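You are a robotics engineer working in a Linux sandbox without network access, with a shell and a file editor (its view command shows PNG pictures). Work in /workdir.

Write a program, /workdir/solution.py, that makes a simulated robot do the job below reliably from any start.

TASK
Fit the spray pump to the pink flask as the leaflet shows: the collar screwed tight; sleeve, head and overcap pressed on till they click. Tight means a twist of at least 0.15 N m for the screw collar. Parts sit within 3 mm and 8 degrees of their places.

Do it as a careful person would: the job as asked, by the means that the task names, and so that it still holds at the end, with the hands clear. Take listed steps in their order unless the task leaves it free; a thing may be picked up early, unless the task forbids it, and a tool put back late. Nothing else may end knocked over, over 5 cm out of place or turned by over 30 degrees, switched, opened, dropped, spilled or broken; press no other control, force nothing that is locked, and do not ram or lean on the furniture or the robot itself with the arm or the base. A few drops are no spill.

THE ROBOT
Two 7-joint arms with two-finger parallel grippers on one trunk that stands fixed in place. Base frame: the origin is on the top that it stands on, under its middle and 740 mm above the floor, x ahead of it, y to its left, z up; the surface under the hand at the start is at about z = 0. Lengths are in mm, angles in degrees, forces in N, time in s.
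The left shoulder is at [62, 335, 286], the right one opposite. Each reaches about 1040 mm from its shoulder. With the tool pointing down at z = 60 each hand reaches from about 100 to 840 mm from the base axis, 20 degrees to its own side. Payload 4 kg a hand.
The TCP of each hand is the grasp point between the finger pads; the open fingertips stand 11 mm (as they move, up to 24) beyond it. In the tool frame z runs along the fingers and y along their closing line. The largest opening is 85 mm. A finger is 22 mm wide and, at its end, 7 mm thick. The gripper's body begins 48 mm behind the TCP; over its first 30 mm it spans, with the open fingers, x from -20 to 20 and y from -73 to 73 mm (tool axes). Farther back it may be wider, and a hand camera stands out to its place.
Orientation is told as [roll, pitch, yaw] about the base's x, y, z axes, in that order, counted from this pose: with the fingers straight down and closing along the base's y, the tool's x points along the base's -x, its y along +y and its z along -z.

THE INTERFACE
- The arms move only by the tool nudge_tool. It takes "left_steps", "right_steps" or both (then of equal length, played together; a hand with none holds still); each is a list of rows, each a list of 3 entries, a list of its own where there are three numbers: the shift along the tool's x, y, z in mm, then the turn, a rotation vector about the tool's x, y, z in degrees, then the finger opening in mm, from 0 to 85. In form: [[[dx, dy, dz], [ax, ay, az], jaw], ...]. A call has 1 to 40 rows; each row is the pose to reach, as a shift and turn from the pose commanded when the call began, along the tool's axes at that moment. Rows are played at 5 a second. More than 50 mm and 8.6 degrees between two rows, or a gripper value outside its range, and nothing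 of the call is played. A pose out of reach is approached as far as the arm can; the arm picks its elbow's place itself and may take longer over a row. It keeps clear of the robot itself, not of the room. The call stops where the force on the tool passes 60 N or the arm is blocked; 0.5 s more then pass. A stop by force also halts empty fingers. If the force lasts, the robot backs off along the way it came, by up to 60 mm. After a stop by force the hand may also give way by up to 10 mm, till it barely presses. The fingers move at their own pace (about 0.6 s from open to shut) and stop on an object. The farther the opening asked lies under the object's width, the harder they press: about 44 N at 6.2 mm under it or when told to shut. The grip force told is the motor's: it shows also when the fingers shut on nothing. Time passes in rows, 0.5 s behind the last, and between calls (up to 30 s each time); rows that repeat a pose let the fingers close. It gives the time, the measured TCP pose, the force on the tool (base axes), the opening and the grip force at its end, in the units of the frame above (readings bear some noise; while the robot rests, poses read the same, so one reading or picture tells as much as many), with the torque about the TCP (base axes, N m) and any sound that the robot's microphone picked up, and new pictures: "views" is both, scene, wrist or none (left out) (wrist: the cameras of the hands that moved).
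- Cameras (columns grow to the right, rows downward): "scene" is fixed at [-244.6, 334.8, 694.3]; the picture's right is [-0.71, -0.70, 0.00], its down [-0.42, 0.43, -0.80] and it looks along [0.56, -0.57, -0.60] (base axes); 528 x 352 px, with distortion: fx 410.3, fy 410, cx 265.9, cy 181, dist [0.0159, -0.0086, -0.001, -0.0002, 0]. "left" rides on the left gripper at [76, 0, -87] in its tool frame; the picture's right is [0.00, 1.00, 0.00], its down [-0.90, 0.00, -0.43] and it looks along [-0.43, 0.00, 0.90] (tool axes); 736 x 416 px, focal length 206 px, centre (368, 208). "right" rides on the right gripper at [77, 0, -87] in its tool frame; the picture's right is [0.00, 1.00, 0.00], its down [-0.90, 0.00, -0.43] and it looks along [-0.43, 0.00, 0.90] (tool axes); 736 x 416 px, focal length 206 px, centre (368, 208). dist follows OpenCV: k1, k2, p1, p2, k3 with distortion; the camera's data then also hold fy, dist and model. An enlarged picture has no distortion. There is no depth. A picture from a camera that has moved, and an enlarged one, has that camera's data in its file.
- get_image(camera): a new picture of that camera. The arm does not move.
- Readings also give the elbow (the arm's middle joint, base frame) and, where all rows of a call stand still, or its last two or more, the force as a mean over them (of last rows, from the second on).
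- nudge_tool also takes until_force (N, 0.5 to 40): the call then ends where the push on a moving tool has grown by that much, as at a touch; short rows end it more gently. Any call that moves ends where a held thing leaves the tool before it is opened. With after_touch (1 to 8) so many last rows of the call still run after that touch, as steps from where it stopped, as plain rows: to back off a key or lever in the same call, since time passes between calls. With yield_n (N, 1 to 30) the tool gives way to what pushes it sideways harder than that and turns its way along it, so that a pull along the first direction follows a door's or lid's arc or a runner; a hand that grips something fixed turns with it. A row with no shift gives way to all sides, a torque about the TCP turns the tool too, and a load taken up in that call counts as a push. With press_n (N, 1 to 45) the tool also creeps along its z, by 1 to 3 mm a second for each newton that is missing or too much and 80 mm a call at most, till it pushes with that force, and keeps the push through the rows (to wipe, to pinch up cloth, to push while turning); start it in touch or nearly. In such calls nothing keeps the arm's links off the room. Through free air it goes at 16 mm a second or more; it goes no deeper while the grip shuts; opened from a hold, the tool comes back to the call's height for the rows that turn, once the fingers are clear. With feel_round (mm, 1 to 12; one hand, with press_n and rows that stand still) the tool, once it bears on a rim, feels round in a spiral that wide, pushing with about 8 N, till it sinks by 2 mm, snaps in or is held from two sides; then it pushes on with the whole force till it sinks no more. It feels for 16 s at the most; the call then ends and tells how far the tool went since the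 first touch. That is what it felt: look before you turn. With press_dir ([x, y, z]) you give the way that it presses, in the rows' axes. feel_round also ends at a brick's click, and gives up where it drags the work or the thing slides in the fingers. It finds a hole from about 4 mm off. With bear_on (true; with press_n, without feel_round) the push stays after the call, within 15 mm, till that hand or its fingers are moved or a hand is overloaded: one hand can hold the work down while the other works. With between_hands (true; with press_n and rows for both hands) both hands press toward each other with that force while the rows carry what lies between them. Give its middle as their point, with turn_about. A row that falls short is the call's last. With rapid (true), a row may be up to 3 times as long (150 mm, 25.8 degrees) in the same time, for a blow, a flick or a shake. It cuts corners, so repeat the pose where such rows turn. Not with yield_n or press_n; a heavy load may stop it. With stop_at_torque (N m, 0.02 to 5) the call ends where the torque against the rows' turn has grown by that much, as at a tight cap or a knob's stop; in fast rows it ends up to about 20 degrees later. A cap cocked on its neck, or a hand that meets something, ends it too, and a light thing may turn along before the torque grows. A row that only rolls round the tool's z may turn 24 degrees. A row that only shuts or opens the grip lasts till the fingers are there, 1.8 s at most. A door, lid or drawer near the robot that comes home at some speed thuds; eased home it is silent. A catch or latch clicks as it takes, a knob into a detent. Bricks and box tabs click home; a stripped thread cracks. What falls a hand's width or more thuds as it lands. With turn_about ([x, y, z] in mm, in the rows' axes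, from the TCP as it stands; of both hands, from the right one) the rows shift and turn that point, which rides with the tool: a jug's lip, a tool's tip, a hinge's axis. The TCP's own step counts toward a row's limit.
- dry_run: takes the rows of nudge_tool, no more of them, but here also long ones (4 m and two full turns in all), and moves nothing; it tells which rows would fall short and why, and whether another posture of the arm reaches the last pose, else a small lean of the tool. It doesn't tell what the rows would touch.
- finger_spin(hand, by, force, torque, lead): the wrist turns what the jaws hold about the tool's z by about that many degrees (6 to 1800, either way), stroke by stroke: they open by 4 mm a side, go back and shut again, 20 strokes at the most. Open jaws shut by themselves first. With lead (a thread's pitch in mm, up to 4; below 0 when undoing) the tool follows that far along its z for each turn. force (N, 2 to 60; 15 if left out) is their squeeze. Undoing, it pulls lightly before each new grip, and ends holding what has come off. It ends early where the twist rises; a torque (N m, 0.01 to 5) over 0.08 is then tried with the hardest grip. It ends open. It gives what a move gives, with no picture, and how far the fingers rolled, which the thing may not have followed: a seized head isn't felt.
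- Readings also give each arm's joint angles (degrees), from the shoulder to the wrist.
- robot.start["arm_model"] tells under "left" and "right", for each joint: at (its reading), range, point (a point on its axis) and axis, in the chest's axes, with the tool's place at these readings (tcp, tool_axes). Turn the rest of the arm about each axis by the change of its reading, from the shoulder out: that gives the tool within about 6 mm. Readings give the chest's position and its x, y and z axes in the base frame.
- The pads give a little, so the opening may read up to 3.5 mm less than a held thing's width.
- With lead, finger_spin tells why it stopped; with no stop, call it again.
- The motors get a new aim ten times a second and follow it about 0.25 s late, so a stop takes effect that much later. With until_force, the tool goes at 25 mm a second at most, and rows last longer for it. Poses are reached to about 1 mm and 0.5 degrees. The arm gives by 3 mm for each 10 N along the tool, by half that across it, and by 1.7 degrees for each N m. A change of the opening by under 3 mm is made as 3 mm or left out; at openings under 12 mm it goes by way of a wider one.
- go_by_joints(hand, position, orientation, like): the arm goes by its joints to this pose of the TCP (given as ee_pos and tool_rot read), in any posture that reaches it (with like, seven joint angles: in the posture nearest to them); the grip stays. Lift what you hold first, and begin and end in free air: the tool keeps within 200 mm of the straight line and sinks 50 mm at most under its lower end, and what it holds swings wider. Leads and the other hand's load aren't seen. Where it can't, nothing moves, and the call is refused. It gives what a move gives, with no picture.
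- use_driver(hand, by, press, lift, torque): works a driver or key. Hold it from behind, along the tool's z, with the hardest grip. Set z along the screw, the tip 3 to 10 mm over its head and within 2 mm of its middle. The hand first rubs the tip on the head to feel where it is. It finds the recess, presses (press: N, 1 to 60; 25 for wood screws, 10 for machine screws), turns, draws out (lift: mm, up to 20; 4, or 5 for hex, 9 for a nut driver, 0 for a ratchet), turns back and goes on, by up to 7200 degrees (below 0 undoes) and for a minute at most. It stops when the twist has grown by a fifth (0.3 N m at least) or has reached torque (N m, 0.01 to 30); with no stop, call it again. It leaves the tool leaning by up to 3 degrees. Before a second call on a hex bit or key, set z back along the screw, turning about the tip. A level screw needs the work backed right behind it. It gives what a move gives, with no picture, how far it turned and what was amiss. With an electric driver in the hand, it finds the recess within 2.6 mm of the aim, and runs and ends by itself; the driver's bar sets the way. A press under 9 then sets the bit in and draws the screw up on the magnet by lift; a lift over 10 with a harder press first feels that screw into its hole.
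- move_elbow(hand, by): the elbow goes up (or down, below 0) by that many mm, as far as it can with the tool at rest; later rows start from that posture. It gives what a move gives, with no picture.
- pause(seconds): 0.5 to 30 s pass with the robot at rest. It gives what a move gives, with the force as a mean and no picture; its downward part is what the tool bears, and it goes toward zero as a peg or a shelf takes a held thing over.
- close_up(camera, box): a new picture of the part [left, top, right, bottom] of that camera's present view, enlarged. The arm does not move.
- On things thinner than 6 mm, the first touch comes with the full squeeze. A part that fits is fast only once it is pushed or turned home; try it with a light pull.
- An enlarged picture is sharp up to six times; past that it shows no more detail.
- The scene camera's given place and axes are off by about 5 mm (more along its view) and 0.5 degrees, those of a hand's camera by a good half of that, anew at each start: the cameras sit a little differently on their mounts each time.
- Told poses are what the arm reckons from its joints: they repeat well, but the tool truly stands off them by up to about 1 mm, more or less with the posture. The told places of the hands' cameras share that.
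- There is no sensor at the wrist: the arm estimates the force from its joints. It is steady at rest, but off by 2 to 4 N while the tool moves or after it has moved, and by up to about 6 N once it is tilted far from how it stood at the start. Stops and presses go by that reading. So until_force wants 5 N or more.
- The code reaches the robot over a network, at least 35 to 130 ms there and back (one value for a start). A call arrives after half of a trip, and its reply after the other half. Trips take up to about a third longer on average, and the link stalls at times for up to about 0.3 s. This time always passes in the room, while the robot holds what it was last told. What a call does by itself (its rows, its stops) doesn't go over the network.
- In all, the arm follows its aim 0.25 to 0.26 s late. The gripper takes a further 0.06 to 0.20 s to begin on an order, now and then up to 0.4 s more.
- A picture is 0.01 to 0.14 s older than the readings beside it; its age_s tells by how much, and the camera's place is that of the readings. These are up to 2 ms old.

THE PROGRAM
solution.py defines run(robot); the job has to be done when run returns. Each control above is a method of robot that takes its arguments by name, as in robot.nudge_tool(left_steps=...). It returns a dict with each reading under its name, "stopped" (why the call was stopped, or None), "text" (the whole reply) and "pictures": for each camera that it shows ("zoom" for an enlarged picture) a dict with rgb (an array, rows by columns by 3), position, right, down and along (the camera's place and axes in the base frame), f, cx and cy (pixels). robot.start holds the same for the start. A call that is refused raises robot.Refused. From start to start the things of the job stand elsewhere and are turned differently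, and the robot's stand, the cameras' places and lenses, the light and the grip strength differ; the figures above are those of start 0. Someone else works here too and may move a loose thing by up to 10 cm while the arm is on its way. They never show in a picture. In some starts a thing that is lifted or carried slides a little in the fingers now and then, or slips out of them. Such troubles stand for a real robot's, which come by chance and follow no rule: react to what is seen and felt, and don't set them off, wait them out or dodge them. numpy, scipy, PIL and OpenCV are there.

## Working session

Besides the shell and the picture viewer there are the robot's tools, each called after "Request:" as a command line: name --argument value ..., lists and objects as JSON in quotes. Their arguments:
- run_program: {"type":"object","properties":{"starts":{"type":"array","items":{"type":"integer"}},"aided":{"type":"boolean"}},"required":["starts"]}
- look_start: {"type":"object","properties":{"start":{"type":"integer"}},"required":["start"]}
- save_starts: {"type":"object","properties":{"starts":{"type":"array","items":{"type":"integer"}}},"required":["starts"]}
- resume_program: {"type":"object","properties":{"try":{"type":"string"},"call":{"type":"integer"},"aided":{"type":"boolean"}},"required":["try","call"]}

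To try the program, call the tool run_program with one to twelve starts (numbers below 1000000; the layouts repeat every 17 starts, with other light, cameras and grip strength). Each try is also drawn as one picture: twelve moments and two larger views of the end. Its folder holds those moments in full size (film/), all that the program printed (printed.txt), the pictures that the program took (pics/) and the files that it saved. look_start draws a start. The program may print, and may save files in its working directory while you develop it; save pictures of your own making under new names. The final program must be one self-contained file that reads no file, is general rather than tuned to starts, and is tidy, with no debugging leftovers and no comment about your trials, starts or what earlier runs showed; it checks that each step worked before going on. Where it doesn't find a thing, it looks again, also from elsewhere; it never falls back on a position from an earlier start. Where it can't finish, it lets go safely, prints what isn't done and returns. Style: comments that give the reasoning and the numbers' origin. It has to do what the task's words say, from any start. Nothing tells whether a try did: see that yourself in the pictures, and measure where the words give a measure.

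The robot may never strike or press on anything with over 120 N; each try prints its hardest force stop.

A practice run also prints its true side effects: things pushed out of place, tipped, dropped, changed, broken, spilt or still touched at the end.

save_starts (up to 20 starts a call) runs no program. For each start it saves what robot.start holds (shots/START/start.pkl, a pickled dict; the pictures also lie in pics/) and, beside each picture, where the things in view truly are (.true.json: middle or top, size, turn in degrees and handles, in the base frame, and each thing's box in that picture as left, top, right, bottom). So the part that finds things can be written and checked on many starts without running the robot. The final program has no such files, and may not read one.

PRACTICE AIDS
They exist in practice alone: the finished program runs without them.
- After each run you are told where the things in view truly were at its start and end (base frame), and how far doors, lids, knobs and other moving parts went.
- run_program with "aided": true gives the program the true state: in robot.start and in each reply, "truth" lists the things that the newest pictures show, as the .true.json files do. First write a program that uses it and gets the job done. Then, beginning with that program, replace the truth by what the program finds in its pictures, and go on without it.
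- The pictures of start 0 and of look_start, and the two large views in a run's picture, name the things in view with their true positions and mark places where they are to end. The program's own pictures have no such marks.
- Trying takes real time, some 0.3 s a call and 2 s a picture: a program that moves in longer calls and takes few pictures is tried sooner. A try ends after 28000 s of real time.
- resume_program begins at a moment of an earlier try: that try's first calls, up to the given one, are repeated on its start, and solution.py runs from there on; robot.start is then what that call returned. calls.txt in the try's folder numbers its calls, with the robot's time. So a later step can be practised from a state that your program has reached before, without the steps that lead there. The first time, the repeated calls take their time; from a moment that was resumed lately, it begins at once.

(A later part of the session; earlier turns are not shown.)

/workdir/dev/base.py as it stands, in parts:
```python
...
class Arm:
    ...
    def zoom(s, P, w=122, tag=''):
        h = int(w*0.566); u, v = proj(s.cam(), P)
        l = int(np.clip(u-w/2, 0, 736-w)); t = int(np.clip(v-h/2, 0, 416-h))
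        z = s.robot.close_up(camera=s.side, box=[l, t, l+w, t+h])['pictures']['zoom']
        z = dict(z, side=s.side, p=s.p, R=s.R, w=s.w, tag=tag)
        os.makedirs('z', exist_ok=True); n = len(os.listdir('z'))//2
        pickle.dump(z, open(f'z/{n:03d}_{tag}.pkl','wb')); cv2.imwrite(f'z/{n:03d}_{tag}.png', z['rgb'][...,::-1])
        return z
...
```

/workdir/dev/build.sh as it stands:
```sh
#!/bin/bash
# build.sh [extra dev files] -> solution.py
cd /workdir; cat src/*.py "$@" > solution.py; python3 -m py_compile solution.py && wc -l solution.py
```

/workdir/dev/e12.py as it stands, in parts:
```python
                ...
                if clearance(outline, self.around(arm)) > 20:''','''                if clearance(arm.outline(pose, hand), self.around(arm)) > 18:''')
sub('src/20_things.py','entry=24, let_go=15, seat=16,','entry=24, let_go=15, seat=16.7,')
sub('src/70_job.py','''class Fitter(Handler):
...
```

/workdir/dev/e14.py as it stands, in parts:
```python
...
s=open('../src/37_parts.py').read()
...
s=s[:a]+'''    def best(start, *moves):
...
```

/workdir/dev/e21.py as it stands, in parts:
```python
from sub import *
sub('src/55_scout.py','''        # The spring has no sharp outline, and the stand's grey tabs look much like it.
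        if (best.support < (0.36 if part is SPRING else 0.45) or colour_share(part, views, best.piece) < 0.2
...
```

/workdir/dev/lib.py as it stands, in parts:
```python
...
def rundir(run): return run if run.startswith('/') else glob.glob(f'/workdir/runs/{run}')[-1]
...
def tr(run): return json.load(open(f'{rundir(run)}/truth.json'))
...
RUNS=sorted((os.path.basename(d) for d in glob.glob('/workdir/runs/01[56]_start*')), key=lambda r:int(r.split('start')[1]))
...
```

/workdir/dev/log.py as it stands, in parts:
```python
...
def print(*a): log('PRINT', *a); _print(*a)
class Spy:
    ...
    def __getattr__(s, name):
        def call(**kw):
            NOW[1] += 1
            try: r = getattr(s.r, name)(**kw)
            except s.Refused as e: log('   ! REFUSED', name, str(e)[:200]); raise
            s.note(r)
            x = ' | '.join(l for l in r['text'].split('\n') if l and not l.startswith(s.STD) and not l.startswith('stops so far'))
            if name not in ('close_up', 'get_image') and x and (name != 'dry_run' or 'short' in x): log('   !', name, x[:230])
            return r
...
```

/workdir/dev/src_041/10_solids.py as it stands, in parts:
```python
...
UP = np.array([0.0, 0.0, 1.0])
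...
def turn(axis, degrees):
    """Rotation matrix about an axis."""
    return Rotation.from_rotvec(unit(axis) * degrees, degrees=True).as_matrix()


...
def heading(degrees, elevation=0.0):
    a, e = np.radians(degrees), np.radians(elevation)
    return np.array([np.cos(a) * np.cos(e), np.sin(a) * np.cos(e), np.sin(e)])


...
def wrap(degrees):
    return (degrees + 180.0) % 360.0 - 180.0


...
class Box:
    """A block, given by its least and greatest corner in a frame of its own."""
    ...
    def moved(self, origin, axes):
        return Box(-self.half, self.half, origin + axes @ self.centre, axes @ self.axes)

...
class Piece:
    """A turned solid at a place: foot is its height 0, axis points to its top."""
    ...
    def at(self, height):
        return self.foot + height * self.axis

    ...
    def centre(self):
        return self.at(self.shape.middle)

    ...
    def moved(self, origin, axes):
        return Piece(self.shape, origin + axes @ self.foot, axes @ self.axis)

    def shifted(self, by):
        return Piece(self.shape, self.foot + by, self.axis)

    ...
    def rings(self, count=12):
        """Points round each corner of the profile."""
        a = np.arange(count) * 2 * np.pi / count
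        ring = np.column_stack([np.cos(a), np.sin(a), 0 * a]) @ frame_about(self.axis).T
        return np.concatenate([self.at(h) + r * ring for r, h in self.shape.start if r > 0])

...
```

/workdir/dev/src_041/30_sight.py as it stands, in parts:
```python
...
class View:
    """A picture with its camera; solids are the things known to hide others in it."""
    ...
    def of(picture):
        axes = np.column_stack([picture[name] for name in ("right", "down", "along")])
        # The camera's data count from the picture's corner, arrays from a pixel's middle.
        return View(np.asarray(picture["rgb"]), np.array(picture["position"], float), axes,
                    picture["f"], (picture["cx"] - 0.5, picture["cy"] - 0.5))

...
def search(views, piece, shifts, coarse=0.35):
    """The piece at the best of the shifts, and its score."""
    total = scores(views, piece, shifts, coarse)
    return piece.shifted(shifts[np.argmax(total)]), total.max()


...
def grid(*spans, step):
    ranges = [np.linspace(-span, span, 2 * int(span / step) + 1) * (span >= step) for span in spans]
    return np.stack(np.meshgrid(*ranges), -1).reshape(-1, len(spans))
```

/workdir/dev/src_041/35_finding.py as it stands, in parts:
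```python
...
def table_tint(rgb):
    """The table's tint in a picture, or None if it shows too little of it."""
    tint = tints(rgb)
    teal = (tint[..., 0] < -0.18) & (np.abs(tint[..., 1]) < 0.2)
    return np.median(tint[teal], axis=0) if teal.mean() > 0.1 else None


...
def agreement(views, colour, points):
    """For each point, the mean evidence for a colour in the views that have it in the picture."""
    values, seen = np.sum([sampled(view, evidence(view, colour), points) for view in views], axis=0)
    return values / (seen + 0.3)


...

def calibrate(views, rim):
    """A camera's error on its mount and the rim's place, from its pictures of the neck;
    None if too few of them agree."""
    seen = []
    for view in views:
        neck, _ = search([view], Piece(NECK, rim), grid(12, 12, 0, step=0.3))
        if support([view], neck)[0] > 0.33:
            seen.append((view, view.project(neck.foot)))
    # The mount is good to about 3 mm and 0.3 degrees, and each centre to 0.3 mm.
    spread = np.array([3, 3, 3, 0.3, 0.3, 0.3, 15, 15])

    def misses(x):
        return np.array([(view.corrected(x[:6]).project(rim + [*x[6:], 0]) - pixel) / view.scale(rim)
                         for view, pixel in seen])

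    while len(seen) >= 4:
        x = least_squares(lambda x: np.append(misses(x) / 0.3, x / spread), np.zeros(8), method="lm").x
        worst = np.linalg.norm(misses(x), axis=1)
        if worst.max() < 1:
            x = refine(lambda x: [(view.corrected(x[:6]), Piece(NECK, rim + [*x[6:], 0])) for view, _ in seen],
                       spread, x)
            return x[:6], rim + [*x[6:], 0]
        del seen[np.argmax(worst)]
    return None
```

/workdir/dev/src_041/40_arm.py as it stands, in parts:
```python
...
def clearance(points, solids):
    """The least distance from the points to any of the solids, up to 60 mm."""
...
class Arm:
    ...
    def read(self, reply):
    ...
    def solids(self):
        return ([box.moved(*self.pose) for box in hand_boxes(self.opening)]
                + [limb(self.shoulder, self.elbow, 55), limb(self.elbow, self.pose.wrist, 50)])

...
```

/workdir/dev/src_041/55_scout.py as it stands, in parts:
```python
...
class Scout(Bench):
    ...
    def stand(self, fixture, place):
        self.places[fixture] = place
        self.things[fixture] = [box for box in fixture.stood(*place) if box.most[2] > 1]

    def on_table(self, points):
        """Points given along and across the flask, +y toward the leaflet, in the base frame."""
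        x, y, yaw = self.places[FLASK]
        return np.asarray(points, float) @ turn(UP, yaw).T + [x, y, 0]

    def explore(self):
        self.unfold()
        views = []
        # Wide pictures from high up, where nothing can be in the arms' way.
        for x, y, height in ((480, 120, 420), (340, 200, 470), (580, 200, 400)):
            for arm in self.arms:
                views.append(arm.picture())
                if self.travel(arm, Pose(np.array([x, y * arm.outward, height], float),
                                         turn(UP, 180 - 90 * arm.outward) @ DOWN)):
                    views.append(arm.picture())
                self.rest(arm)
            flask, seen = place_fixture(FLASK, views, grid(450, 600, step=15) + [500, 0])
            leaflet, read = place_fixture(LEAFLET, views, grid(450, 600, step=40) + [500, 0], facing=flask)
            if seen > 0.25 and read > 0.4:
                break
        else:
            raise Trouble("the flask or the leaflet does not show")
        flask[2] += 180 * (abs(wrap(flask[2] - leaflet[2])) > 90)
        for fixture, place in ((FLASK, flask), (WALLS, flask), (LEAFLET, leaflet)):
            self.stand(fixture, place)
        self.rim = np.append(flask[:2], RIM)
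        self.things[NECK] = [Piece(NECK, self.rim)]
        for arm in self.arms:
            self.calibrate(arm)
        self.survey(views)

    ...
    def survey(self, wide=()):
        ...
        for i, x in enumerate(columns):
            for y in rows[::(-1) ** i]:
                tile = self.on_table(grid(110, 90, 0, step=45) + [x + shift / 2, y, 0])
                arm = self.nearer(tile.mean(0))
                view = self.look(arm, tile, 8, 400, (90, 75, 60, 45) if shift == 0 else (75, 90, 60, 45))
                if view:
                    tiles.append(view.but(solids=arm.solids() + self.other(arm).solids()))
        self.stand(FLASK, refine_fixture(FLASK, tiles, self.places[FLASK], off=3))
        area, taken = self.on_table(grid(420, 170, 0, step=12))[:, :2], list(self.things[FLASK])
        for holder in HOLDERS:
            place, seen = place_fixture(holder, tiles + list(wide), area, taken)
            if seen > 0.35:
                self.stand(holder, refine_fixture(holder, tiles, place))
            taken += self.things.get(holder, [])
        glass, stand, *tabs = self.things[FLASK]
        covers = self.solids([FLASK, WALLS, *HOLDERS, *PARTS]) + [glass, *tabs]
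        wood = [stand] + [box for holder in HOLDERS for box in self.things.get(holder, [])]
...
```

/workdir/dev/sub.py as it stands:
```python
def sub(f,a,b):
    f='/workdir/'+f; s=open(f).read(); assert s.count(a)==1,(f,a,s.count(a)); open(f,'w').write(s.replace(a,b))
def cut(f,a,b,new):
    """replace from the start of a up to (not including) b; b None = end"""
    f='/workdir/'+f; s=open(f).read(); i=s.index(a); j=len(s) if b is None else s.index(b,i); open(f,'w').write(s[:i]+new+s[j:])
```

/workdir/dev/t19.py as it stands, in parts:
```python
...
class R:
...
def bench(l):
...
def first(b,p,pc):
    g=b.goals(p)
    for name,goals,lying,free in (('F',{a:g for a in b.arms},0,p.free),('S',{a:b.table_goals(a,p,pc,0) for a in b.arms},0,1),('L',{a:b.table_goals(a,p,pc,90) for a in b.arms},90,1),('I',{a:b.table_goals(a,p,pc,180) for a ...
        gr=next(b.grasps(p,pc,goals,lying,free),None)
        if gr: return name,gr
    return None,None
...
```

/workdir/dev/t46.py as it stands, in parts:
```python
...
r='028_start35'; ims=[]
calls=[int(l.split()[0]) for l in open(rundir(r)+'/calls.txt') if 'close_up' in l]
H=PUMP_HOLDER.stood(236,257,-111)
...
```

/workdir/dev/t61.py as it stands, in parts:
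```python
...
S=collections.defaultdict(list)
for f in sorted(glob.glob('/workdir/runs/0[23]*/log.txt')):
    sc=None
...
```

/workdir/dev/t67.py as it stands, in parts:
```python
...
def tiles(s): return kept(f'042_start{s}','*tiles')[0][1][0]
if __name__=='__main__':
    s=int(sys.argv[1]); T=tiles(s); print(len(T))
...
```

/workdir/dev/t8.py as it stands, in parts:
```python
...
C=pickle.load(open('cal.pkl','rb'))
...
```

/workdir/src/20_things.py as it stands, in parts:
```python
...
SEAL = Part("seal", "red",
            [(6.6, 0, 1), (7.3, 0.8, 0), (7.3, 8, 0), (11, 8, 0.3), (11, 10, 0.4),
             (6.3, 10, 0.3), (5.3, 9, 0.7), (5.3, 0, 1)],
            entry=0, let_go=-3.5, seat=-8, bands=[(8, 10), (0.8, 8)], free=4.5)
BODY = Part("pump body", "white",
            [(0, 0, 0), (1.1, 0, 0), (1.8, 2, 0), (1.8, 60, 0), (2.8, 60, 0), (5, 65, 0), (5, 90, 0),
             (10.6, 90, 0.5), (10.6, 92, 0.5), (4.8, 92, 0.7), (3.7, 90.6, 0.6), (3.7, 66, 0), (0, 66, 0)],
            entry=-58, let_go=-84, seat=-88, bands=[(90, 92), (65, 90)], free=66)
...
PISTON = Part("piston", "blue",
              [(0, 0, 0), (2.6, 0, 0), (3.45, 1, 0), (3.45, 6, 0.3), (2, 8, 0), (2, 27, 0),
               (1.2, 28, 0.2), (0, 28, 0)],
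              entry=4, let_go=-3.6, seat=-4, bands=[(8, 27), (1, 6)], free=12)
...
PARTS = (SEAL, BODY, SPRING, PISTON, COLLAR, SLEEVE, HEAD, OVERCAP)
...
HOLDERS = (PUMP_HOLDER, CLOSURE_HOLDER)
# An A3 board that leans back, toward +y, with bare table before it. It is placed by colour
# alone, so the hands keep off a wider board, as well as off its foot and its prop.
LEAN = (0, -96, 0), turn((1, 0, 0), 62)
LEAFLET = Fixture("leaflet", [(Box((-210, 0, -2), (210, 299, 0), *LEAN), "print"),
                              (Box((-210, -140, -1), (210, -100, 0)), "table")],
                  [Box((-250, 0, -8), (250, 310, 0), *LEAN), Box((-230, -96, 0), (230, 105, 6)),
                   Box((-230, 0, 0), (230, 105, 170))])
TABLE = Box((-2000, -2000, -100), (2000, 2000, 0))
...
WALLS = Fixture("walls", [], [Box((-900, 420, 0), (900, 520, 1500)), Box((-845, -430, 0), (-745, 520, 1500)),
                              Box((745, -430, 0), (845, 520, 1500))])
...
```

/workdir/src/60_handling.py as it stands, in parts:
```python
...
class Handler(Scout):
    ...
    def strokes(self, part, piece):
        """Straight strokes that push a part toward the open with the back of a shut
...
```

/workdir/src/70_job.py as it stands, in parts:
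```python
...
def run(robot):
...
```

```bash
cd /workdir/dev; cat > e26.py <<'E'
from sub import sub
sub('src/35_finding.py', '''def calibrate(views, rim):
''', '''def refine_leaflet(views, place):
    """The leaflet's place to a few millimetres, by where its lower edge and corners end on the table.
    Its print alone leaves that open by 30 mm along the edge, and by 8 mm and 2 degrees across."""
    board = LEAFLET.faces[0][0]
    strip = grid(240, 8, 0, step=4) + [2, 2, 0]
    signs = np.where((np.abs(strip[:, 0]) < board.half[0]) & (strip[:, 1] > 0), -1, 1)
    strip = LEAN[0] + strip @ LEAN[1].T
    for spans in ((0, 12, 12), (40, 0, 0), (0, 4, 4)):
        places = place + grid(*spans, step=1) * [1, 1, 0.25] @ turn(UP, place[2]).T
        points = np.concatenate([strip @ turn(UP, yaw).T + [x, y, 0] for x, y, yaw in places])
        place = places[np.argmax(agreement(views, "table", points).reshape(len(places), -1) @ signs)]
    return place


def calibrate(views, rim):
''')
E
python3 e26.py; cat > t68.py <<'E'
from lib import *
import re
from PIL import Image
LT={int(r.split('start')[1])%17:tr(r)['first'].get('leaflet') for r in RUNS}
def load(run):
    d=rundir(run); log=open(d+'/log.txt').read()
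    m=re.search(r'\[(\d+)\] survey \[\d+\].*leaflet\[([^\]]*)\]',log); n=int(m[1]); place=np.array(m[2].split(),float)
    cal=[int(x) for x in re.findall(r'\[(\d+)\] calibrate',log)]
    calls=[int(l.split()[0]) for l in open(d+'/calls.txt') if 'close_up' in l]; fs=sorted(glob.glob(d+'/pics/*zoom.png'))
    V=[]
    for c,f in zip(calls,fs):
        if c>n: break
        if len(V)<4 or c>cal[1]:
            j=json.load(open(f[:-3]+'json')); j['rgb']=np.array(Image.open(f).convert('RGB')); v=View.of(j); t=table_tint(v.rgb); v.table=t if t is not None else V[-1].table; V.append(v)
    return V[:4],V[4:],place
def err(p,l):
    t=LT[l]; d=turn(UP,t['yaw']).T@np.array([p[0]-t['centre'][0],p[1]-t['centre'][1],0]); return np.array([d[0],d[1],wrap(p[2]-t['yaw'])]).round(1)
def job(run):
    l=int(run.split('start')[1])%17
    try: W,T,p=load(run)
    except Exception as e: return run,repr(e)
    t0=time.time()
    return run,l,err(p,l),err(refine_leaflet(W,p),l),err(refine_leaflet(T,p),l),err(refine_leaflet(W+T,p),l),round(time.time()-t0)
if __name__=='__main__':
    from multiprocessing import Pool
    with Pool(2) as Q:
        for r in Q.imap(job,[os.path.basename(d) for d in sorted(glob.glob('/workdir/runs/02[89]_start*'))]): print(*r,flush=True)
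E
export OMP_NUM_THREADS=1; time python3 t68.py
```

```text
028_start34 0 [ 4.1 -5.3  0.2] [ 1.  -4.3 -0.3] [ 2.1 -3.3  0.2] [ 1.1 -3.3 -0.1] 2
028_start35 1 [13.  -4.4  0.1] [ 3.  -3.5  0.3] [-2.   1.6 -0.2] [-2.  -0.3 -0.7] 2
028_start36 2 [ 2.4 -4.2  0.3] [ 0.4 -4.2  0.3] [ 3.4 -2.2  0.5] [ 3.4 -2.2  0.5] 2
028_start37 3 [-6.3 -8.1  0. ] [5.6 0.9 0.5] [-0.4  2.9 -0.5] [ 3.6  2.8 -0.5] 2
028_start38 4 [23.5 -7.4  0.4] [ 4.4 -4.8  0.9] [ 2.4 -3.8  1.2] [ 3.4 -3.9  1.2] 2
028_start39 5 [ 1.9 -5.1 -0.4] [-5.   0.2 -2.4] [-0.  -1.1 -0.2] [ 1.  -1.1 -0.2] 2
028_start40 6 [ 19.7 -10.5   0.3] [11.6 -7.6  0. ] [-4.4 -1.5  0. ] [-0.4 -1.9  0. ] 2
028_start41 7 [ 0.3 -3.9 -0.9] [ 3.3 -3.  -0.1] [ 1.3 -1.  -0.4] [ 3.3 -1.  -0.1] 2
028_start43 9 [ 3.4 -4.8 -0.6] [-2.6 -2.7 -0.8] [-1.6 -1.7 -0.8] [-1.6 -1.7 -0.8] 2
028_start48 14 [12.2 -5.4 -0.3] [ 5.2 -3.5  0.2] [ 5.2 -2.4 -0.3] [ 3.2 -3.4  0.2] 2
028_start49 15 [-4.  -3.6 -0.5] [-2.  -3.6 -0.8] [-5.9  0.5 -0.8] [-2.  -0.6 -0.8] 2
028_start50 16 [ 4.9 -6.  -0.2] [ 4.9 -4.   0.5] [ 2.9 -1.  -1. ] [ 2.9 -2.  -0.7] 2
029_start36 2 [ 2.2 -3.9  0.3] [ 1.2 -3.9  0.3] [ 4.2 -1.9  0.6] [ 3.2 -2.9  0.6] 2
029_start37 3 [-5.8 -7.8  0.1] [6.2 1.2 0.3] [-0.8  3.2 -0.4] [-0.8  3.1 -0.4] 2
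029_start42 8 [-2.6 -4.   0. ] [ 0.4 -4.   0.2] [ 1.4 -2.   0.8] [ 0.4 -3.   0.5] 2
029_start44 10 [ 6.9 -4.9 -0.8] [ 2.9 -1.9 -0.3] [ 3.   0.2 -1.3] [ 2.9 -1.8 -0.5] 2
029_start45 11 [-5.7 -3.  -0.3] [-1.7 -2.1 -0.5] [ 3.3 -2.1 -0.5] [ 0.3 -2.1 -0.5] 2
029_start46 12 [ 3.5 -1.1  0.5] [ 2.5 -1.1  0.3] [-2.6  1.  -0.5] [ 1.5 -0.1 -0.2] 2
029_start47 13 [ 2.  -5.6 -0.2] [-4.  -3.6 -0.2] [-3.  -4.6  0.1] [-3.  -4.6  0.1] 2
029_start51 0 [ 5.3 -5.5 -0.3] [ 0.3 -4.5 -0.3] [-4.7 -2.5 -0. ] [-0.7 -2.5 -0. ] 2
029_start52 1 [11.1 -3.6 -0.4] [ 1.1 -1.6  0.1] [-1.9 -2.5 -0.2] [ 1.1 -2.6 -0.2] 2
029_start56 5 [ 1.1 -6.3 -0.5] [-2.8 -3.3 -0.3] [-1.8 -2.3 -0. ] [-0.8 -3.3 -0. ] 2
029_start57 6 [19.6 -5.9  0.3] [ 7.6 -3.1 -0.2] [ 6.5  4.1 -0.2] [-0.5  1.5 -1.5] 2
029_start58 7 [-2.6 -1.5 -1. ] [ 0.4 -0.5 -0.2] [-2.6  0.5 -0.2] [-2.6  0.5 -0.2] 2
real	0m30.329s
user	0m53.105s
sys	0m2.505s
```

```bash
cd /workdir; sed -n 1,62p src/37_parts.py; sed -n 36,112p src/30_sight.py
```

```text
def blobs(view, part, wood):
    """Where the part's colour shows, as pairs of a misfit in size and a point.
    Whatever lies on the view's solids is left out, and wood may bear the part."""
    height, width = view.rgb.shape[:2]
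    if "covered" not in view.cache:
        pixels = np.stack(np.meshgrid(np.arange(2, width, 4), np.arange(2, height, 4)), -1)
        covered = view.hidden(view.on_level(pixels.reshape(-1, 2), 1)).reshape(pixels.shape[:2])
        covered = cv2.dilate(covered.astype(np.uint8), np.ones((3, 3), np.uint8))
        view.cache["covered"] = cv2.resize(covered, (width, height), interpolation=cv2.INTER_NEAREST) > 0
    mask = (coloured(view, part.colour) & ~view.cache["covered"]).astype(np.uint8)
    # Close the gaps between the spring's turns, then wipe out the fringes of edges.
    brush = disc(view, view.on_level((width / 2, height / 2), 0), 2.5)
    mask = cv2.morphologyEx(cv2.morphologyEx(mask, cv2.MORPH_CLOSE, brush), cv2.MORPH_OPEN, brush)
    _, labels, stats, middles = cv2.connectedComponentsWithStats(mask)
    ground = coloured(view, "table") | coloured(view, "wood")
    shape, found = part.shape, []
    for label, (area, pixel) in enumerate(zip(stats[1:, cv2.CC_STAT_AREA], middles[1:]), 1):
        above = min(shape.radius, shape.middle)
        sight = view.on_level(pixel, np.arange(100, above, -1.0)[:, None])
        borne = [box.distance(sight - above * UP) < 0 for box in wood]
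        point = sight[np.argmax(np.any(borne + [np.arange(len(sight)) == len(sight) - 1], axis=0))]
        size = area / view.scale(point) ** 2 * (view.ray(pixel) @ view.axes[:, 2])
        misfit = abs(np.log(size / np.sqrt(shape.area * np.pi * shape.radius ** 2)))
        # A part has table or wood all round it. Shade and glare, which have no colour
        # either, lie against something else.
        near = cv2.dilate((labels == label).astype(np.uint8), brush)
        rim = cv2.dilate(near, brush, iterations=2) > near
        misfit += (4 if part.colour in PALE else 1) * (1 - ground[rim].sum() / (rim.sum() + 1))
        if misfit < 3:
            found.append((misfit, point))
    return found


def sightings(views, parts, wood, within):
    """For each part, the places within a box where it may be, the likeliest first."""
    seen = {part: [(misfit, point) for view in views for misfit, point in blobs(view, part, wood)
                   if within.distance(point) < 0] for part in parts}
    places = {}
    # The plainest parts choose first, and the others are unlikely to lie in the same place.
    for part in sorted(parts, key=lambda part: (PALE.get(part.colour, 0),
                                                min((misfit for misfit, _ in seen[part]), default=0))):
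        found = [(misfit + 2 * any(np.linalg.norm((point - spots[0])[:2]) < other.shape.radius + 8
                                   for other, spots in places.items() if spots), point)
                 for misfit, point in seen[part]]
        places[part] = []
        for _, point in sorted(found, key=lambda entry: entry[0]):
            if all(np.linalg.norm(point - known) > 20 for known in places[part]):
                places[part].append(point)
    return places


def for_fitting(part, view, point):
    """The view to fit a part in. For the spring, its thin wire is made into a solid."""
    if part is not SPRING:
        return view
    image = cv2.GaussianBlur(np.sqrt(view.rgb.astype(np.float32) + 4), (0, 0), 1.0)
    brush = disc(view, point, 2.6)
    thin = cv2.morphologyEx(image, cv2.MORPH_CLOSE, brush) - cv2.morphologyEx(image, cv2.MORPH_OPEN, brush)
    return view.repainted((14 * np.tanh(np.linalg.norm(thin, axis=2, keepdims=True) / 4)) ** 2 * np.ones(3))

    def behind(self, solids):
        return self.but(solids=self.solids + list(solids))

    def repainted(self, rgb):
        return self.but(rgb=rgb, cache={})

    def veiled(self, point):
        """For a thing that is to be sought far round a point: rather than hiding edges
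        of that thing, the solids before it blank the picture, with their own edges."""
        return self.but(solids=[], veil=(self.solids, point), cache={})

    def project(self, points):
        q = (np.asarray(points, float) - self.eye) @ self.axes
        return q[..., :2] / np.maximum(q[..., 2:], 1.0) * self.focal + self.centre

    def ray(self, pixel):
        return unit((np.asarray(pixel) - self.centre) / self.focal @ self.axes[:, :2].T + self.axes[:, 2])

    def on_level(self, pixel, z):
        ray = self.ray(pixel)
        return self.eye + ray * (z - self.eye[2]) / np.minimum(ray[..., 2:], -1e-3)

    def scale(self, point):
        """Pixels to the millimetre at a point."""
        return self.focal / max((point - self.eye) @ self.axes[:, 2], 1.0)

    def holds(self, pixels, border=0):
        size = np.array(self.rgb.shape[1::-1])
        return ((pixels >= border) & (pixels <= size - 1 - border)).all(-1)

    def hidden(self, points):
        out = np.zeros(len(points), bool)
        # The lines end short of the eye, which sits in the camera's own housing.
        ends = self.eye + 25 * unit(points - self.eye)
        for solid in self.solids:
            out |= solid.blocks(points, ends)
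        return out

    def shrunk(self, by):
        key = ("shrunk", by)
        if key not in self.cache:
            h, w = self.rgb.shape[:2]
            whole = self.rgb[:h - h % by, :w - w % by].astype(np.float32)
            self.cache[key] = cv2.resize(whole, (w // by, h // by), interpolation=cv2.INTER_AREA), {}
        rgb, cache = self.cache[key]
        return self.but(rgb=rgb, cache=cache, focal=self.focal / by,
                        centre=(self.centre + 0.5) / by - 0.5)

    def edge_field(self):
        """Per pixel, the cosine and sine of twice the edge's direction, scaled to
        about 1 on any clear edge. A matching edge so counts for a fit, a crossing
        one against it, and clutter for nothing."""
        if "edges" not in self.cache:
            # The square root lifts the edges of dark things.
            image = cv2.GaussianBlur(np.sqrt(self.rgb.astype(np.float32) + 4), (0, 0), 1.0)
            gx, gy = (cv2.Sobel(image, cv2.CV_32F, *d, scale=1 / 8) for d in ((1, 0), (0, 1)))
            xx, yy, xy = (gx * gx).sum(2), (gy * gy).sum(2), (gx * gy).sum(2)
            # Most of a picture is plain, so its median gradient is the grain.
            grain = 6 * np.median(xx + yy) + 0.03 ** 2
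            peak = cv2.dilate(xx + yy, np.ones((5, 5), np.uint8)) + grain
            field = np.dstack([(xx - yy) / peak, 2 * xy / peak])
            if self.veil:
                # A third layer scores the blank at chance, so that it tells nothing either way.
                blank = self.blank(*self.veil)[..., None]
                field = np.dstack([field * (1 - blank), np.float32(CHANCE) * blank])
            self.cache["edges"] = field
        return self.cache["edges"]

    def blank(self, solids, point):
        """The pixels on solids up to 40 mm behind a point, with a millimetre round them."""
        height, width = self.rgb.shape[:2]
        rays = self.ray(np.indices((width, height)).T.reshape(-1, 2))
        covered = self.behind(solids).hidden(self.eye + (np.linalg.norm(point - self.eye) + 40) * rays)
        return cv2.dilate(covered.reshape(height, width).astype(np.uint8), disc(self, point, 2))


class Trace:
```

```bash
cd /workdir/dev; cat > e27.py <<'E'
from sub import sub
sub('src/20_things.py', '''# An A3 board that leans back, toward +y, with bare table before it. It is placed by colour
# alone, so the hands keep off a wider board, as well as off its foot and its prop.
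''', '''# An A3 board that leans back, toward +y, with bare table before it. It is placed by colour
# alone, so the hands keep off a board 6 mm wider, as well as off its foot and its prop.
''')
sub('src/20_things.py', '''[Box((-250, 0, -8), (250, 310, 0), *LEAN), Box((-230, -96, 0), (230, 105, 6)),
                   Box((-230, 0, 0), (230, 105, 170))])''', '''[Box((-216, 0, -8), (216, 310, 0), *LEAN), Box((-216, -93, 0), (216, 105, 5)),
                   Box((-216, 0, 0), (216, 105, 170))])''')
sub('src/55_scout.py', "(WALLS, flask), (LEAFLET, leaflet)):", "(WALLS, flask), (LEAFLET, refine_leaflet(views, leaflet))):")
sub('src/55_scout.py', '''        area, taken = self.on_table(grid(420''', '''        if wide:
            self.stand(LEAFLET, refine_leaflet(tiles + wide, self.places[LEAFLET]))
        area, taken = self.on_table(grid(420''')
E
python3 e27.py; cat > t69.py <<'E'
import sys
from t19 import *
def job(a):
    seed,pi=a; rng=np.random.default_rng(seed); p=PARTS[pi]; l=int(rng.integers(17)); b,P=bench(l)
    for q in PARTS[:pi]: b.loose.remove(q); b.things[q]=[Piece(q.shape,b.rim+q.seat*UP)]
    x,y,yaw=b.places[LEAFLET]; R=turn(UP,yaw)
    fix=[bx.moved(np.array([x,y,0]),R) for bx in (Box((-210,0,-2),(210,299,0),*LEAN),Box((-210,-95,0),(210,96,3)))]
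    while 1:
        o=R@[rng.uniform(-260,260),rng.uniform(-190,-60),0]+[x,y,0]
        el={SEAL:30,BODY:6,PISTON:-3.7}.get(p,0)
        pc=Piece(p.shape,o,heading(rng.uniform(0,360),el)); pc=pc.shifted(-UP*pc.rings(24)[:,2].min())
        pts=np.concatenate([pc.rings(16),[pc.at(h) for h in np.linspace(0,p.shape.high,9)]])
        c=clearance(pts,fix)
        if 0.2<c<4 and clearance(pts,b.solids([p,LEAFLET]))>0.2: break
    b.things[p]=[pc]; n,g=first(b,p,pc); S=[]
    if not n: S=sorted(b.strokes(p,pc),key=lambda s:s[0]); n='sweep' if S else None
    return p.name,l,n or 'NONE',round(c,1),(R.T@(pc.centre-[x,y,0])).round(),(R.T@pc.axis).round(2),pc.centre.round(),S and (R.T@S[0][3]).round()
if __name__=='__main__':
    from multiprocessing import Pool
    import collections; C=collections.Counter()
    with Pool(2) as Q:
        for r in Q.imap(job,[(s*8+int(c),int(c)) for c in sys.argv[1] for s in range(int(sys.argv[2]))]):
            C[r[0],r[2]]+=1
            if r[2] in ('NONE','sweep'): print(*r,flush=True)
    print(sorted(C.items()))
E
export OMP_NUM_THREADS=1; time timeout 560 python3 t69.py 01234567 8
```

```text
seal 12 sweep 3.6 [224. -97.   9.] [-0.48 -0.72  0.5 ] [ 546. -214.    9.] [-16. -32.   0.]
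seal 6 sweep 3.2 [  68. -105.    9.] [ 0.82 -0.29  0.5 ] [391. -83.   9.] [-130.  -23.    0.]
seal 9 sweep 1.2 [-143. -103.    9.] [-0.63 -0.6   0.5 ] [443. 117.   9.] [-108.   -6.    0.]
pump body 14 sweep 1.0 [  75. -115.    8.] [ 0.95 -0.3   0.1 ] [444.  69.   8.] [-23.  -5.   0.]
pump body 11 sweep 1.5 [ 197. -102.    8.] [0.82 0.57 0.1 ] [ 431. -155.    8.] [36.  2.  0.]
spring 14 NONE 0.4 [207. -97.   3.] [0.83 0.56 0.  ] [467. -63.   3.] []
spring 13 NONE 3.9 [-221.  -84.    3.] [-0.56  0.83  0.  ] [454. 152.   3.] []
piston 2 NONE 0.8 [208. -98.   3.] [ 0.98  0.21 -0.06] [ 472. -285.    3.] []
piston 10 sweep 0.6 [  67. -107.    3.] [ 0.64 -0.76 -0.06] [ 521. -144.    3.] [-117.  -25.    0.]
piston 0 sweep 3.1 [ -68. -104.    3.] [-0.97 -0.23 -0.06] [463.  11.   3.] [-154.  -22.    0.]
piston 1 NONE 0.5 [221. -76.   3.] [ 0.67  0.74 -0.06] [464. -98.   3.] []
collar 16 NONE 1.0 [-222.  -51.   14.] [-0.3   0.96  0.  ] [503. 226.  14.] []
head 8 sweep 2.4 [ -46. -106.    6.] [-0.82 -0.57  0.  ] [490.  86.   6.] [142. -23.   0.]
head 5 sweep 1.4 [ -36. -104.    6.] [-0.84  0.54  0.  ] [441. -91.   6.] [-24.  -1.   0.]
[(('collar', 'F'), 4), (('collar', 'L'), 3), (('collar', 'NONE'), 1), (('head', 'F'), 4), (('head', 'L'), 2), (('head', 'sweep'), 2), (('overcap', 'F'), 7), (('overcap', 'L'), 1), (('piston', 'L'), 4), (('piston', 'NONE'), 2), (('piston', 'sweep'), 2), (('pump body', 'F'), 5), (('pump body', 'L'), 1), (('pump body', 'sweep'), 2), (('seal', 'F'), 3), (('seal', 'L'), 2), (('seal', 'sweep'), 3), (('sleeve', 'F'), 7), (('sleeve', 'L'), 1), (('spring', 'F'), 4), (('spring', 'L'), 2), (('spring', 'NONE'), 2)]
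real	7m12.227s
user	13m17.646s
sys	0m0.835s
```

```bash
cd /workdir; dev/build.sh; python3 -m py_compile solution.py; python3 -m pyflakes solution.py 2>/dev/null | head; awk 'length>120' solution.py | wc -l; cp -r src dev/src_044; grep -n -i -E "log\(|truth|DEV|open\(" solution.py | head; md5sum solution.py
```

```text
2386 solution.py
1
647:# Ranges of log(red / green), log(blue / green) and log(brightness), each less
666:    logs = np.log(cv2.GaussianBlur(rgb.astype(np.float32), (0, 0), 0.8) + 6)
832:        misfit = abs(np.log(size / np.sqrt(shape.area * np.pi * shape.radius ** 2)))
e30a721742efa04558d43c1b6b6e5bc8  solution.py
```

Request:
run_program --starts '[100,101,102,103,104,105,106,107,108,109,110,111]'

```text
start 100: the program ran to its end; ended at 1593 s after 978 calls; force stops 0; side effects: none; picture: runs/044_start100/film.png
truly, at the start (base frame, mm): neck seal middle [432.0, 383.0, 5.0], turned 70.0 degrees; pump body middle [296.0, 365.0, 54.0], turned -70.0 degrees; screw collar middle [440.0, 154.0, 13.0], turned 18.0 degrees; collar sleeve middle [425.0, -33.0, 11.0], turned -165.0 degrees; spray head middle [354.0, -264.0, 7.0], turned 128.0 degrees; spray overcap middle [267.0, -255.0, 21.0], turned 144.0 degrees; pump holder middle [319.0, 300.0, 41.0], turned -70.0 degrees; square spray flask middle [350.0, 100.0, 58.0], turned -90.0 degrees; leaflet middle [591.0, 78.0, 133.0], turned -93.0 degrees; closure holder middle [340.0, -120.0, 9.0], turned -90.0 degrees
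truly, at the end (base frame, mm): neck seal middle [350.0, 100.0, 105.0], turned 35.0 degrees; pump body middle [350.0, 99.0, 66.0], turned -122.0 degrees; screw collar middle [349.0, 99.0, 123.0], turned -14.0 degrees; collar sleeve middle [425.0, -33.0, 11.0], turned -165.0 degrees; spray head middle [354.0, -264.0, 7.0], turned 128.0 degrees; spray overcap middle [267.0, -255.0, 21.0], turned 144.0 degrees; pump holder middle [320.0, 300.0, 41.0], turned -70.0 degrees; leaflet middle [591.0, 78.0, 133.0], turned -93.0 degrees; square spray flask middle [349.0, 100.0, 58.0], turned -90.0 degrees
Trying again, as 2932.2624751491294 is not a number from -1800 to 1800.
Trying again, as 2889.6305592587178 is not a number from -1800 to 1800.
Trying again, as 2928.65484722845 is not a number from -1800 to 1800.
Trying again, as 2937.764577670769 is not a number from -1800 to 1800.
Trying again, as the collar does not go on.
Trying again, as 2521.7277302579796 is not a number from -1800 to 1800.
Stopped, as the collar does not go home. Not fitted: collar, sleeve, head, overcap.

start 101: the program ran to its end; ended at 1003 s after 673 calls; force stops 0; side effects: none; picture: runs/044_start101/film.png
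truly, at the start (base frame, mm): neck seal middle [215.0, 176.0, 5.0], turned -170.0 degrees; pump body middle [350.0, 322.0, 54.0], turned -104.0 degrees; pump spring middle [239.0, 371.0, 9.0], turned -75.0 degrees; pump piston middle [316.0, 188.0, 30.0], turned -104.0 degrees; screw collar middle [373.0, 19.0, 13.0], turned 64.0 degrees; collar sleeve middle [321.0, -115.0, 17.0], turned -20.0 degrees; spray head middle [202.0, -190.0, 7.0], turned -157.0 degrees; spray overcap middle [240.0, -32.0, 21.0], turned -135.0 degrees; square spray flask middle [300.0, 50.0, 58.0], turned -90.0 degrees; leaflet middle [577.0, 11.0, 133.0], turned -84.0 degrees; pump holder middle [333.0, 255.0, 41.0], turned -104.0 degrees; closure holder middle [330.0, -204.0, 9.0], turned -113.0 degrees
truly, at the end (base frame, mm): pump body middle [299.0, 51.0, 66.0], turned -160.0 degrees; pump piston middle [299.0, 51.0, 118.0], turned -80.0 degrees; screw collar middle [300.0, 50.0, 107.0], turned -137.0 degrees; collar sleeve middle [300.0, 50.0, 106.0], turned -81.0 degrees; spray overcap middle [300.0, 50.0, 124.0], turned -123.0 degrees; pump holder middle [333.0, 255.0, 41.0], turned -104.0 degrees; closure holder middle [330.0, -204.0, 9.0], turned -113.0 degrees

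start 102: the program ran to its end; ended at 1175 s after 769 calls; force stops 0; side effects: none; picture: runs/044_start102/film.png
truly, at the start (base frame, mm): neck seal middle [237.0, 129.0, 5.0], turned 41.0 degrees; pump body middle [302.0, 201.0, 54.0], turned -82.0 degrees; pump piston middle [320.0, 64.0, 30.0], turned -82.0 degrees; screw collar middle [236.0, -340.0, 13.0], turned -33.0 degrees; collar sleeve middle [236.0, -462.0, 11.0], turned -110.0 degrees; spray head middle [201.0, 32.0, 7.0], turned -144.0 degrees; spray overcap middle [382.0, -177.0, 21.0], turned 67.0 degrees; leaflet middle [569.0, -53.0, 133.0], turned -88.0 degrees; closure holder middle [290.0, -320.0, 9.0], turned -90.0 degrees; square spray flask middle [300.0, -100.0, 58.0], turned -90.0 degrees; pump holder middle [311.0, 134.0, 41.0], turned -82.0 degrees
truly, at the end (base frame, mm): collar sleeve middle [300.0, -100.0, 106.0], turned -34.0 degrees; spray overcap middle [300.0, -100.0, 124.0], turned 83.0 degrees; closure holder middle [290.0, -320.0, 9.0], turned -90.0 degrees; pump holder middle [311.0, 133.0, 41.0], turned -82.0 degrees; leaflet middle [569.0, -53.0, 133.0], turned -88.0 degrees
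Trying again, as the collar has been moved.

start 103: the program ran to its end; ended at 1214 s after 769 calls; force stops 0; side effects: none; picture: runs/044_start103/film.png
truly, at the start (base frame, mm): neck seal middle [326.0, 252.0, 5.0], turned 110.0 degrees; pump body middle [261.0, 320.0, 54.0], turned -111.0 degrees; pump piston middle [210.0, 192.0, 30.0], turned -111.0 degrees; screw collar middle [211.0, 112.0, 13.0], turned -135.0 degrees; collar sleeve middle [222.0, -91.0, 11.0], turned 104.0 degrees; spray head middle [154.0, -4.0, 7.0], turned 14.0 degrees; spray overcap middle [173.0, -216.0, 21.0], turned 50.0 degrees; square spray flask middle [250.0, 0.0, 58.0], turned -90.0 degrees; leaflet middle [508.0, 131.0, 133.0], turned -82.0 degrees; closure holder middle [240.0, -220.0, 9.0], turned -90.0 degrees; pump holder middle [236.0, 257.0, 41.0], turned -111.0 degrees
truly, at the end (base frame, mm): neck seal middle [251.0, -1.0, 105.0], turned 67.0 degrees; collar sleeve middle [250.0, 0.0, 106.0], turned 104.0 degrees; spray overcap middle [250.0, 0.0, 124.0], turned 50.0 degrees; leaflet middle [508.0, 131.0, 133.0], turned -82.0 degrees; pump holder middle [236.0, 256.0, 41.0], turned -111.0 degrees
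Trying again, as there is no way to carry the part.

start 104: the program ran to its end; ended at 1122 s after 703 calls; force stops 0; side effects: none; picture: runs/044_start104/film.png
truly, at the start (base frame, mm): neck seal middle [417.0, 214.0, 5.0], turned -134.0 degrees; pump body middle [302.0, 272.0, 54.0], turned -96.0 degrees; pump piston middle [287.0, 134.0, 30.0], turned -96.0 degrees; screw collar middle [262.0, 76.0, 13.0], turned -25.0 degrees; collar sleeve middle [408.0, -181.0, 11.0], turned -24.0 degrees; spray head middle [193.0, -285.0, 19.0], turned -90.0 degrees; spray overcap middle [226.0, -154.0, 18.0], turned 170.0 degrees; leaflet middle [617.0, -107.0, 133.0], turned -104.0 degrees; square spray flask middle [350.0, -50.0, 58.0], turned -90.0 degrees; pump holder middle [295.0, 204.0, 41.0], turned -96.0 degrees; closure holder middle [213.0, -282.0, 9.0], turned -87.0 degrees
truly, at the end (base frame, mm): neck seal middle [350.0, -49.0, 105.0], turned -164.0 degrees; pump body middle [350.0, -50.0, 66.0], turned -123.0 degrees; screw collar middle [350.0, -50.0, 107.0], turned 116.0 degrees; collar sleeve middle [350.0, -50.0, 106.0], turned -5.0 degrees; spray head middle [350.0, -49.0, 131.0], turned -93.0 degrees; spray overcap middle [350.0, -50.0, 124.0], turned 11.0 degrees; pump holder middle [295.0, 204.0, 41.0], turned -96.0 degrees; leaflet middle [617.0, -107.0, 133.0], turned -104.0 degrees

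start 105: the program ran to its end; ended at 1694 s after 1067 calls; force stops 0; side effects: none; picture: runs/044_start105/film.png
truly, at the start (base frame, mm): neck seal middle [276.0, 174.0, 5.0], turned -76.0 degrees; pump body middle [359.0, 375.0, 54.0], turned -107.0 degrees; pump spring middle [374.0, 272.0, 3.0], turned -53.0 degrees; pump piston middle [319.0, 242.0, 30.0], turned -107.0 degrees; screw collar middle [247.0, -146.0, 13.0], turned 54.0 degrees; collar sleeve middle [424.0, -194.0, 11.0], turned -171.0 degrees; spray head middle [430.0, -14.0, 7.0], turned 78.0 degrees; spray overcap middle [276.0, -14.0, 21.0], turned 139.0 degrees; leaflet middle [580.0, 71.0, 133.0], turned -98.0 degrees; pump holder middle [339.0, 309.0, 41.0], turned -107.0 degrees; square spray flask middle [350.0, 50.0, 58.0], turned -90.0 degrees; closure holder middle [340.0, -170.0, 9.0], turned -90.0 degrees
truly, at the end (base frame, mm): neck seal middle [350.0, 51.0, 105.0], turned -91.0 degrees; pump body middle [350.0, 50.0, 66.0], turned -117.0 degrees; screw collar middle [350.0, 50.0, 107.0], turned -124.0 degrees; collar sleeve middle [350.0, 50.0, 106.0], turned -140.0 degrees; spray head middle [350.0, 50.0, 132.0], turned -91.0 degrees; spray overcap middle [350.0, 50.0, 124.0], turned 86.0 degrees; pump holder middle [340.0, 309.0, 41.0], turned -106.0 degrees; leaflet middle [580.0, 71.0, 133.0], turned -98.0 degrees; closure holder middle [340.0, -170.0, 9.0], turned -90.0 degrees
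Trying again, as there is no way to carry the part.
Trying again, as the left hand did not get where it should (the held thing left the tool).
Trying again, as the right hand did not get where it should (the held thing left the tool).
Trying again, as the right hand did not get where it should (the held thing left the tool).
Trying again, as the fingers did not close on the spring.

start 106: the program ran to its end; ended at 1082 s after 705 calls; force stops 0; side effects: none; picture: runs/044_start106/film.png
truly, at the start (base frame, mm): neck seal middle [370.0, 267.0, 5.0], turned 78.0 degrees; pump body middle [207.0, 300.0, 54.0], turned -74.0 degrees; pump spring middle [330.0, 294.0, 9.0], turned -178.0 degrees; pump piston middle [244.0, 167.0, 30.0], turned -74.0 degrees; screw collar middle [221.0, 80.0, 13.0], turned 73.0 degrees; collar sleeve middle [232.0, -293.0, 11.0], turned 112.0 degrees; spray head middle [341.0, 55.0, 7.0], turned -102.0 degrees; spray overcap middle [360.0, -150.0, 21.0], turned 70.0 degrees; square spray flask middle [300.0, 0.0, 58.0], turned -90.0 degrees; leaflet middle [546.0, 104.0, 133.0], turned -95.0 degrees; closure holder middle [290.0, -220.0, 9.0], turned -90.0 degrees; pump holder middle [225.0, 234.0, 41.0], turned -74.0 degrees
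truly, at the end (base frame, mm): neck seal middle [300.0, 0.0, 105.0], turned 40.0 degrees; pump spring middle [300.0, -1.0, 95.0], turned 165.0 degrees; collar sleeve middle [300.0, 0.0, 106.0], turned 145.0 degrees; spray head middle [300.0, -1.0, 132.0], turned -90.0 degrees; spray overcap middle [300.0, 0.0, 124.0], turned 93.0 degrees; leaflet middle [546.0, 104.0, 133.0], turned -95.0 degrees; closure holder middle [290.0, -220.0, 9.0], turned -90.0 degrees

start 107: the program ran to its end; ended at 1161 s after 738 calls; force stops 0; side effects: none; picture: runs/044_start107/film.png
truly, at the start (base frame, mm): neck seal middle [228.0, -76.0, 5.0], turned -111.0 degrees; pump body middle [205.0, 169.0, 54.0], turned -117.0 degrees; pump spring middle [359.0, 146.0, 9.0], turned -109.0 degrees; screw collar middle [388.0, -306.0, 17.0], turned -46.0 degrees; collar sleeve middle [218.0, -354.0, 11.0], turned 125.0 degrees; spray head middle [262.0, -399.0, 7.0], turned -40.0 degrees; spray overcap middle [235.0, -163.0, 21.0], turned -77.0 degrees; leaflet middle [547.0, -122.0, 133.0], turned -87.0 degrees; closure holder middle [342.0, -289.0, 9.0], turned -89.0 degrees; square spray flask middle [300.0, -50.0, 58.0], turned -90.0 degrees
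truly, at the end (base frame, mm): neck seal middle [300.0, -50.0, 105.0], turned -146.0 degrees; screw collar middle [300.0, -50.0, 107.0], turned 133.0 degrees; collar sleeve middle [300.0, -50.0, 106.0], turned -176.0 degrees; spray head middle [300.0, -51.0, 132.0], turned -90.0 degrees; spray overcap middle [300.0, -50.0, 124.0], turned -64.0 degrees; leaflet middle [547.0, -122.0, 133.0], turned -87.0 degrees; closure holder middle [342.0, -289.0, 9.0], turned -89.0 degrees
Trying again, as the right hand did not get where it should (the held thing left the tool).

start 108: the program ran to its end; ended at 1093 s after 708 calls; force stops 0; side effects: none; picture: runs/044_start108/film.png
truly, at the start (base frame, mm): neck seal middle [217.0, -10.0, 5.0], turned -89.0 degrees; pump body middle [116.0, 53.0, 54.0], turned -77.0 degrees; pump spring middle [194.0, 120.0, 9.0], turned -30.0 degrees; pump piston middle [146.0, -82.0, 30.0], turned -77.0 degrees; screw collar middle [188.0, -206.0, 13.0], turned 122.0 degrees; collar sleeve middle [163.0, -273.0, 11.0], turned 159.0 degrees; spray head middle [328.0, 13.0, 7.0], turned 14.0 degrees; spray overcap middle [323.0, -350.0, 21.0], turned -151.0 degrees; leaflet middle [490.0, -6.0, 133.0], turned -85.0 degrees; square spray flask middle [250.0, -100.0, 58.0], turned -90.0 degrees; closure holder middle [240.0, -320.0, 9.0], turned -90.0 degrees; pump holder middle [131.0, -14.0, 41.0], turned -77.0 degrees
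truly, at the end (base frame, mm): neck seal middle [250.0, -100.0, 105.0], turned -112.0 degrees; collar sleeve middle [250.0, -99.0, 106.0], turned -180.0 degrees; spray head middle [250.0, -100.0, 131.0], turned -90.0 degrees; spray overcap middle [250.0, -99.0, 124.0], turned -96.0 degrees

start 109: the program ran to its end; ended at 1154 s after 783 calls; force stops 0; side effects: none; picture: runs/044_start109/film.png
truly, at the start (base frame, mm): neck seal middle [577.0, 37.0, 5.0], turned 99.0 degrees; pump body middle [875.0, -22.0, 54.0], turned -174.0 degrees; pump piston middle [738.0, -37.0, 30.0], turned -174.0 degrees; screw collar middle [715.0, 51.0, 13.0], turned -129.0 degrees; collar sleeve middle [524.0, -108.0, 11.0], turned -102.0 degrees; spray head middle [526.0, -12.0, 7.0], turned -124.0 degrees; spray overcap middle [291.0, -110.0, 21.0], turned -158.0 degrees; leaflet middle [587.0, -255.0, 133.0], turned 176.0 degrees; square spray flask middle [600.0, -50.0, 58.0], turned 180.0 degrees; closure holder middle [380.0, -40.0, 9.0], turned -180.0 degrees
truly, at the end (base frame, mm): neck seal middle [601.0, -50.0, 105.0], turned 92.0 degrees; pump body middle [600.0, -50.0, 66.0], turned -127.0 degrees; screw collar middle [600.0, -50.0, 107.0], turned 67.0 degrees; collar sleeve middle [600.0, -50.0, 106.0], turned -79.0 degrees; spray head middle [601.0, -50.0, 131.0], turned -180.0 degrees; spray overcap middle [600.0, -50.0, 124.0], turned -141.0 degrees; leaflet middle [587.0, -255.0, 133.0], turned 176.0 degrees
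Trying again, as the collar has been moved.

start 110: the program ran to its end; ended at 1242 s after 799 calls; force stops 0; side effects: none; picture: runs/044_start110/film.png
truly, at the start (base frame, mm): neck seal middle [350.0, 291.0, 5.0], turned -102.0 degrees; pump body middle [271.0, 376.0, 54.0], turned -84.0 degrees; pump spring middle [205.0, 312.0, 9.0], turned -83.0 degrees; pump piston middle [285.0, 238.0, 30.0], turned -84.0 degrees; screw collar middle [221.0, -308.0, 13.0], turned -126.0 degrees; collar sleeve middle [368.0, 14.0, 11.0], turned 70.0 degrees; spray head middle [246.0, -196.0, 7.0], turned -146.0 degrees; spray overcap middle [218.0, -71.0, 21.0], turned -63.0 degrees; leaflet middle [591.0, 29.0, 133.0], turned -96.0 degrees; square spray flask middle [300.0, 50.0, 58.0], turned -90.0 degrees; pump holder middle [278.0, 308.0, 41.0], turned -84.0 degrees; closure holder middle [290.0, -170.0, 9.0], turned -90.0 degrees
truly, at the end (base frame, mm): neck seal middle [300.0, 49.0, 105.0], turned -147.0 degrees; pump body middle [300.0, 50.0, 66.0], turned -156.0 degrees; pump spring middle [300.0, 49.0, 95.0], turned -52.0 degrees; screw collar middle [300.0, 50.0, 107.0], turned 114.0 degrees; collar sleeve middle [300.0, 50.0, 106.0], turned 53.0 degrees; spray head middle [300.0, 49.0, 133.0], turned -91.0 degrees; spray overcap middle [300.0, 50.0, 124.0], turned -44.0 degrees; pump holder middle [278.0, 308.0, 41.0], turned -84.0 degrees
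Trying again, as the right hand did not get where it should (the held thing left the tool).

start 111: the program ran to its end; ended at 1074 s after 665 calls; force stops 0; side effects: none; picture: runs/044_start111/film.png
truly, at the start (base frame, mm): neck seal middle [394.0, 169.0, 5.0], turned 45.0 degrees; pump body middle [261.0, 244.0, 54.0], turned -92.0 degrees; pump spring middle [251.0, -157.0, 9.0], turned -150.0 degrees; pump piston middle [256.0, 106.0, 30.0], turned -92.0 degrees; screw collar middle [413.0, -335.0, 13.0], turned 45.0 degrees; collar sleeve middle [255.0, 10.0, 11.0], turned 48.0 degrees; spray head middle [312.0, 45.0, 7.0], turned -94.0 degrees; spray overcap middle [357.0, -141.0, 21.0], turned -50.0 degrees; leaflet middle [562.0, -12.0, 133.0], turned -83.0 degrees; square spray flask middle [350.0, -50.0, 58.0], turned -90.0 degrees; closure holder middle [314.0, -246.0, 9.0], turned -88.0 degrees; pump holder middle [258.0, 176.0, 41.0], turned -92.0 degrees
truly, at the end (base frame, mm): neck seal middle [350.0, -51.0, 105.0], turned 23.0 degrees; pump body middle [350.0, -51.0, 66.0], turned -121.0 degrees; pump spring middle [350.0, -51.0, 95.0], turned -111.0 degrees; pump piston middle [351.0, -51.0, 118.0], turned -97.0 degrees; screw collar middle [350.0, -50.0, 107.0], turned -104.0 degrees; collar sleeve middle [350.0, -50.0, 106.0], turned 27.0 degrees; spray head middle [351.0, -51.0, 132.0], turned -89.0 degrees; spray overcap middle [350.0, -50.0, 124.0], turned -53.0 degrees; closure holder middle [314.0, -246.0, 9.0], turned -88.0 degrees; pump holder middle [258.0, 175.0, 41.0], turned -92.0 degrees
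```

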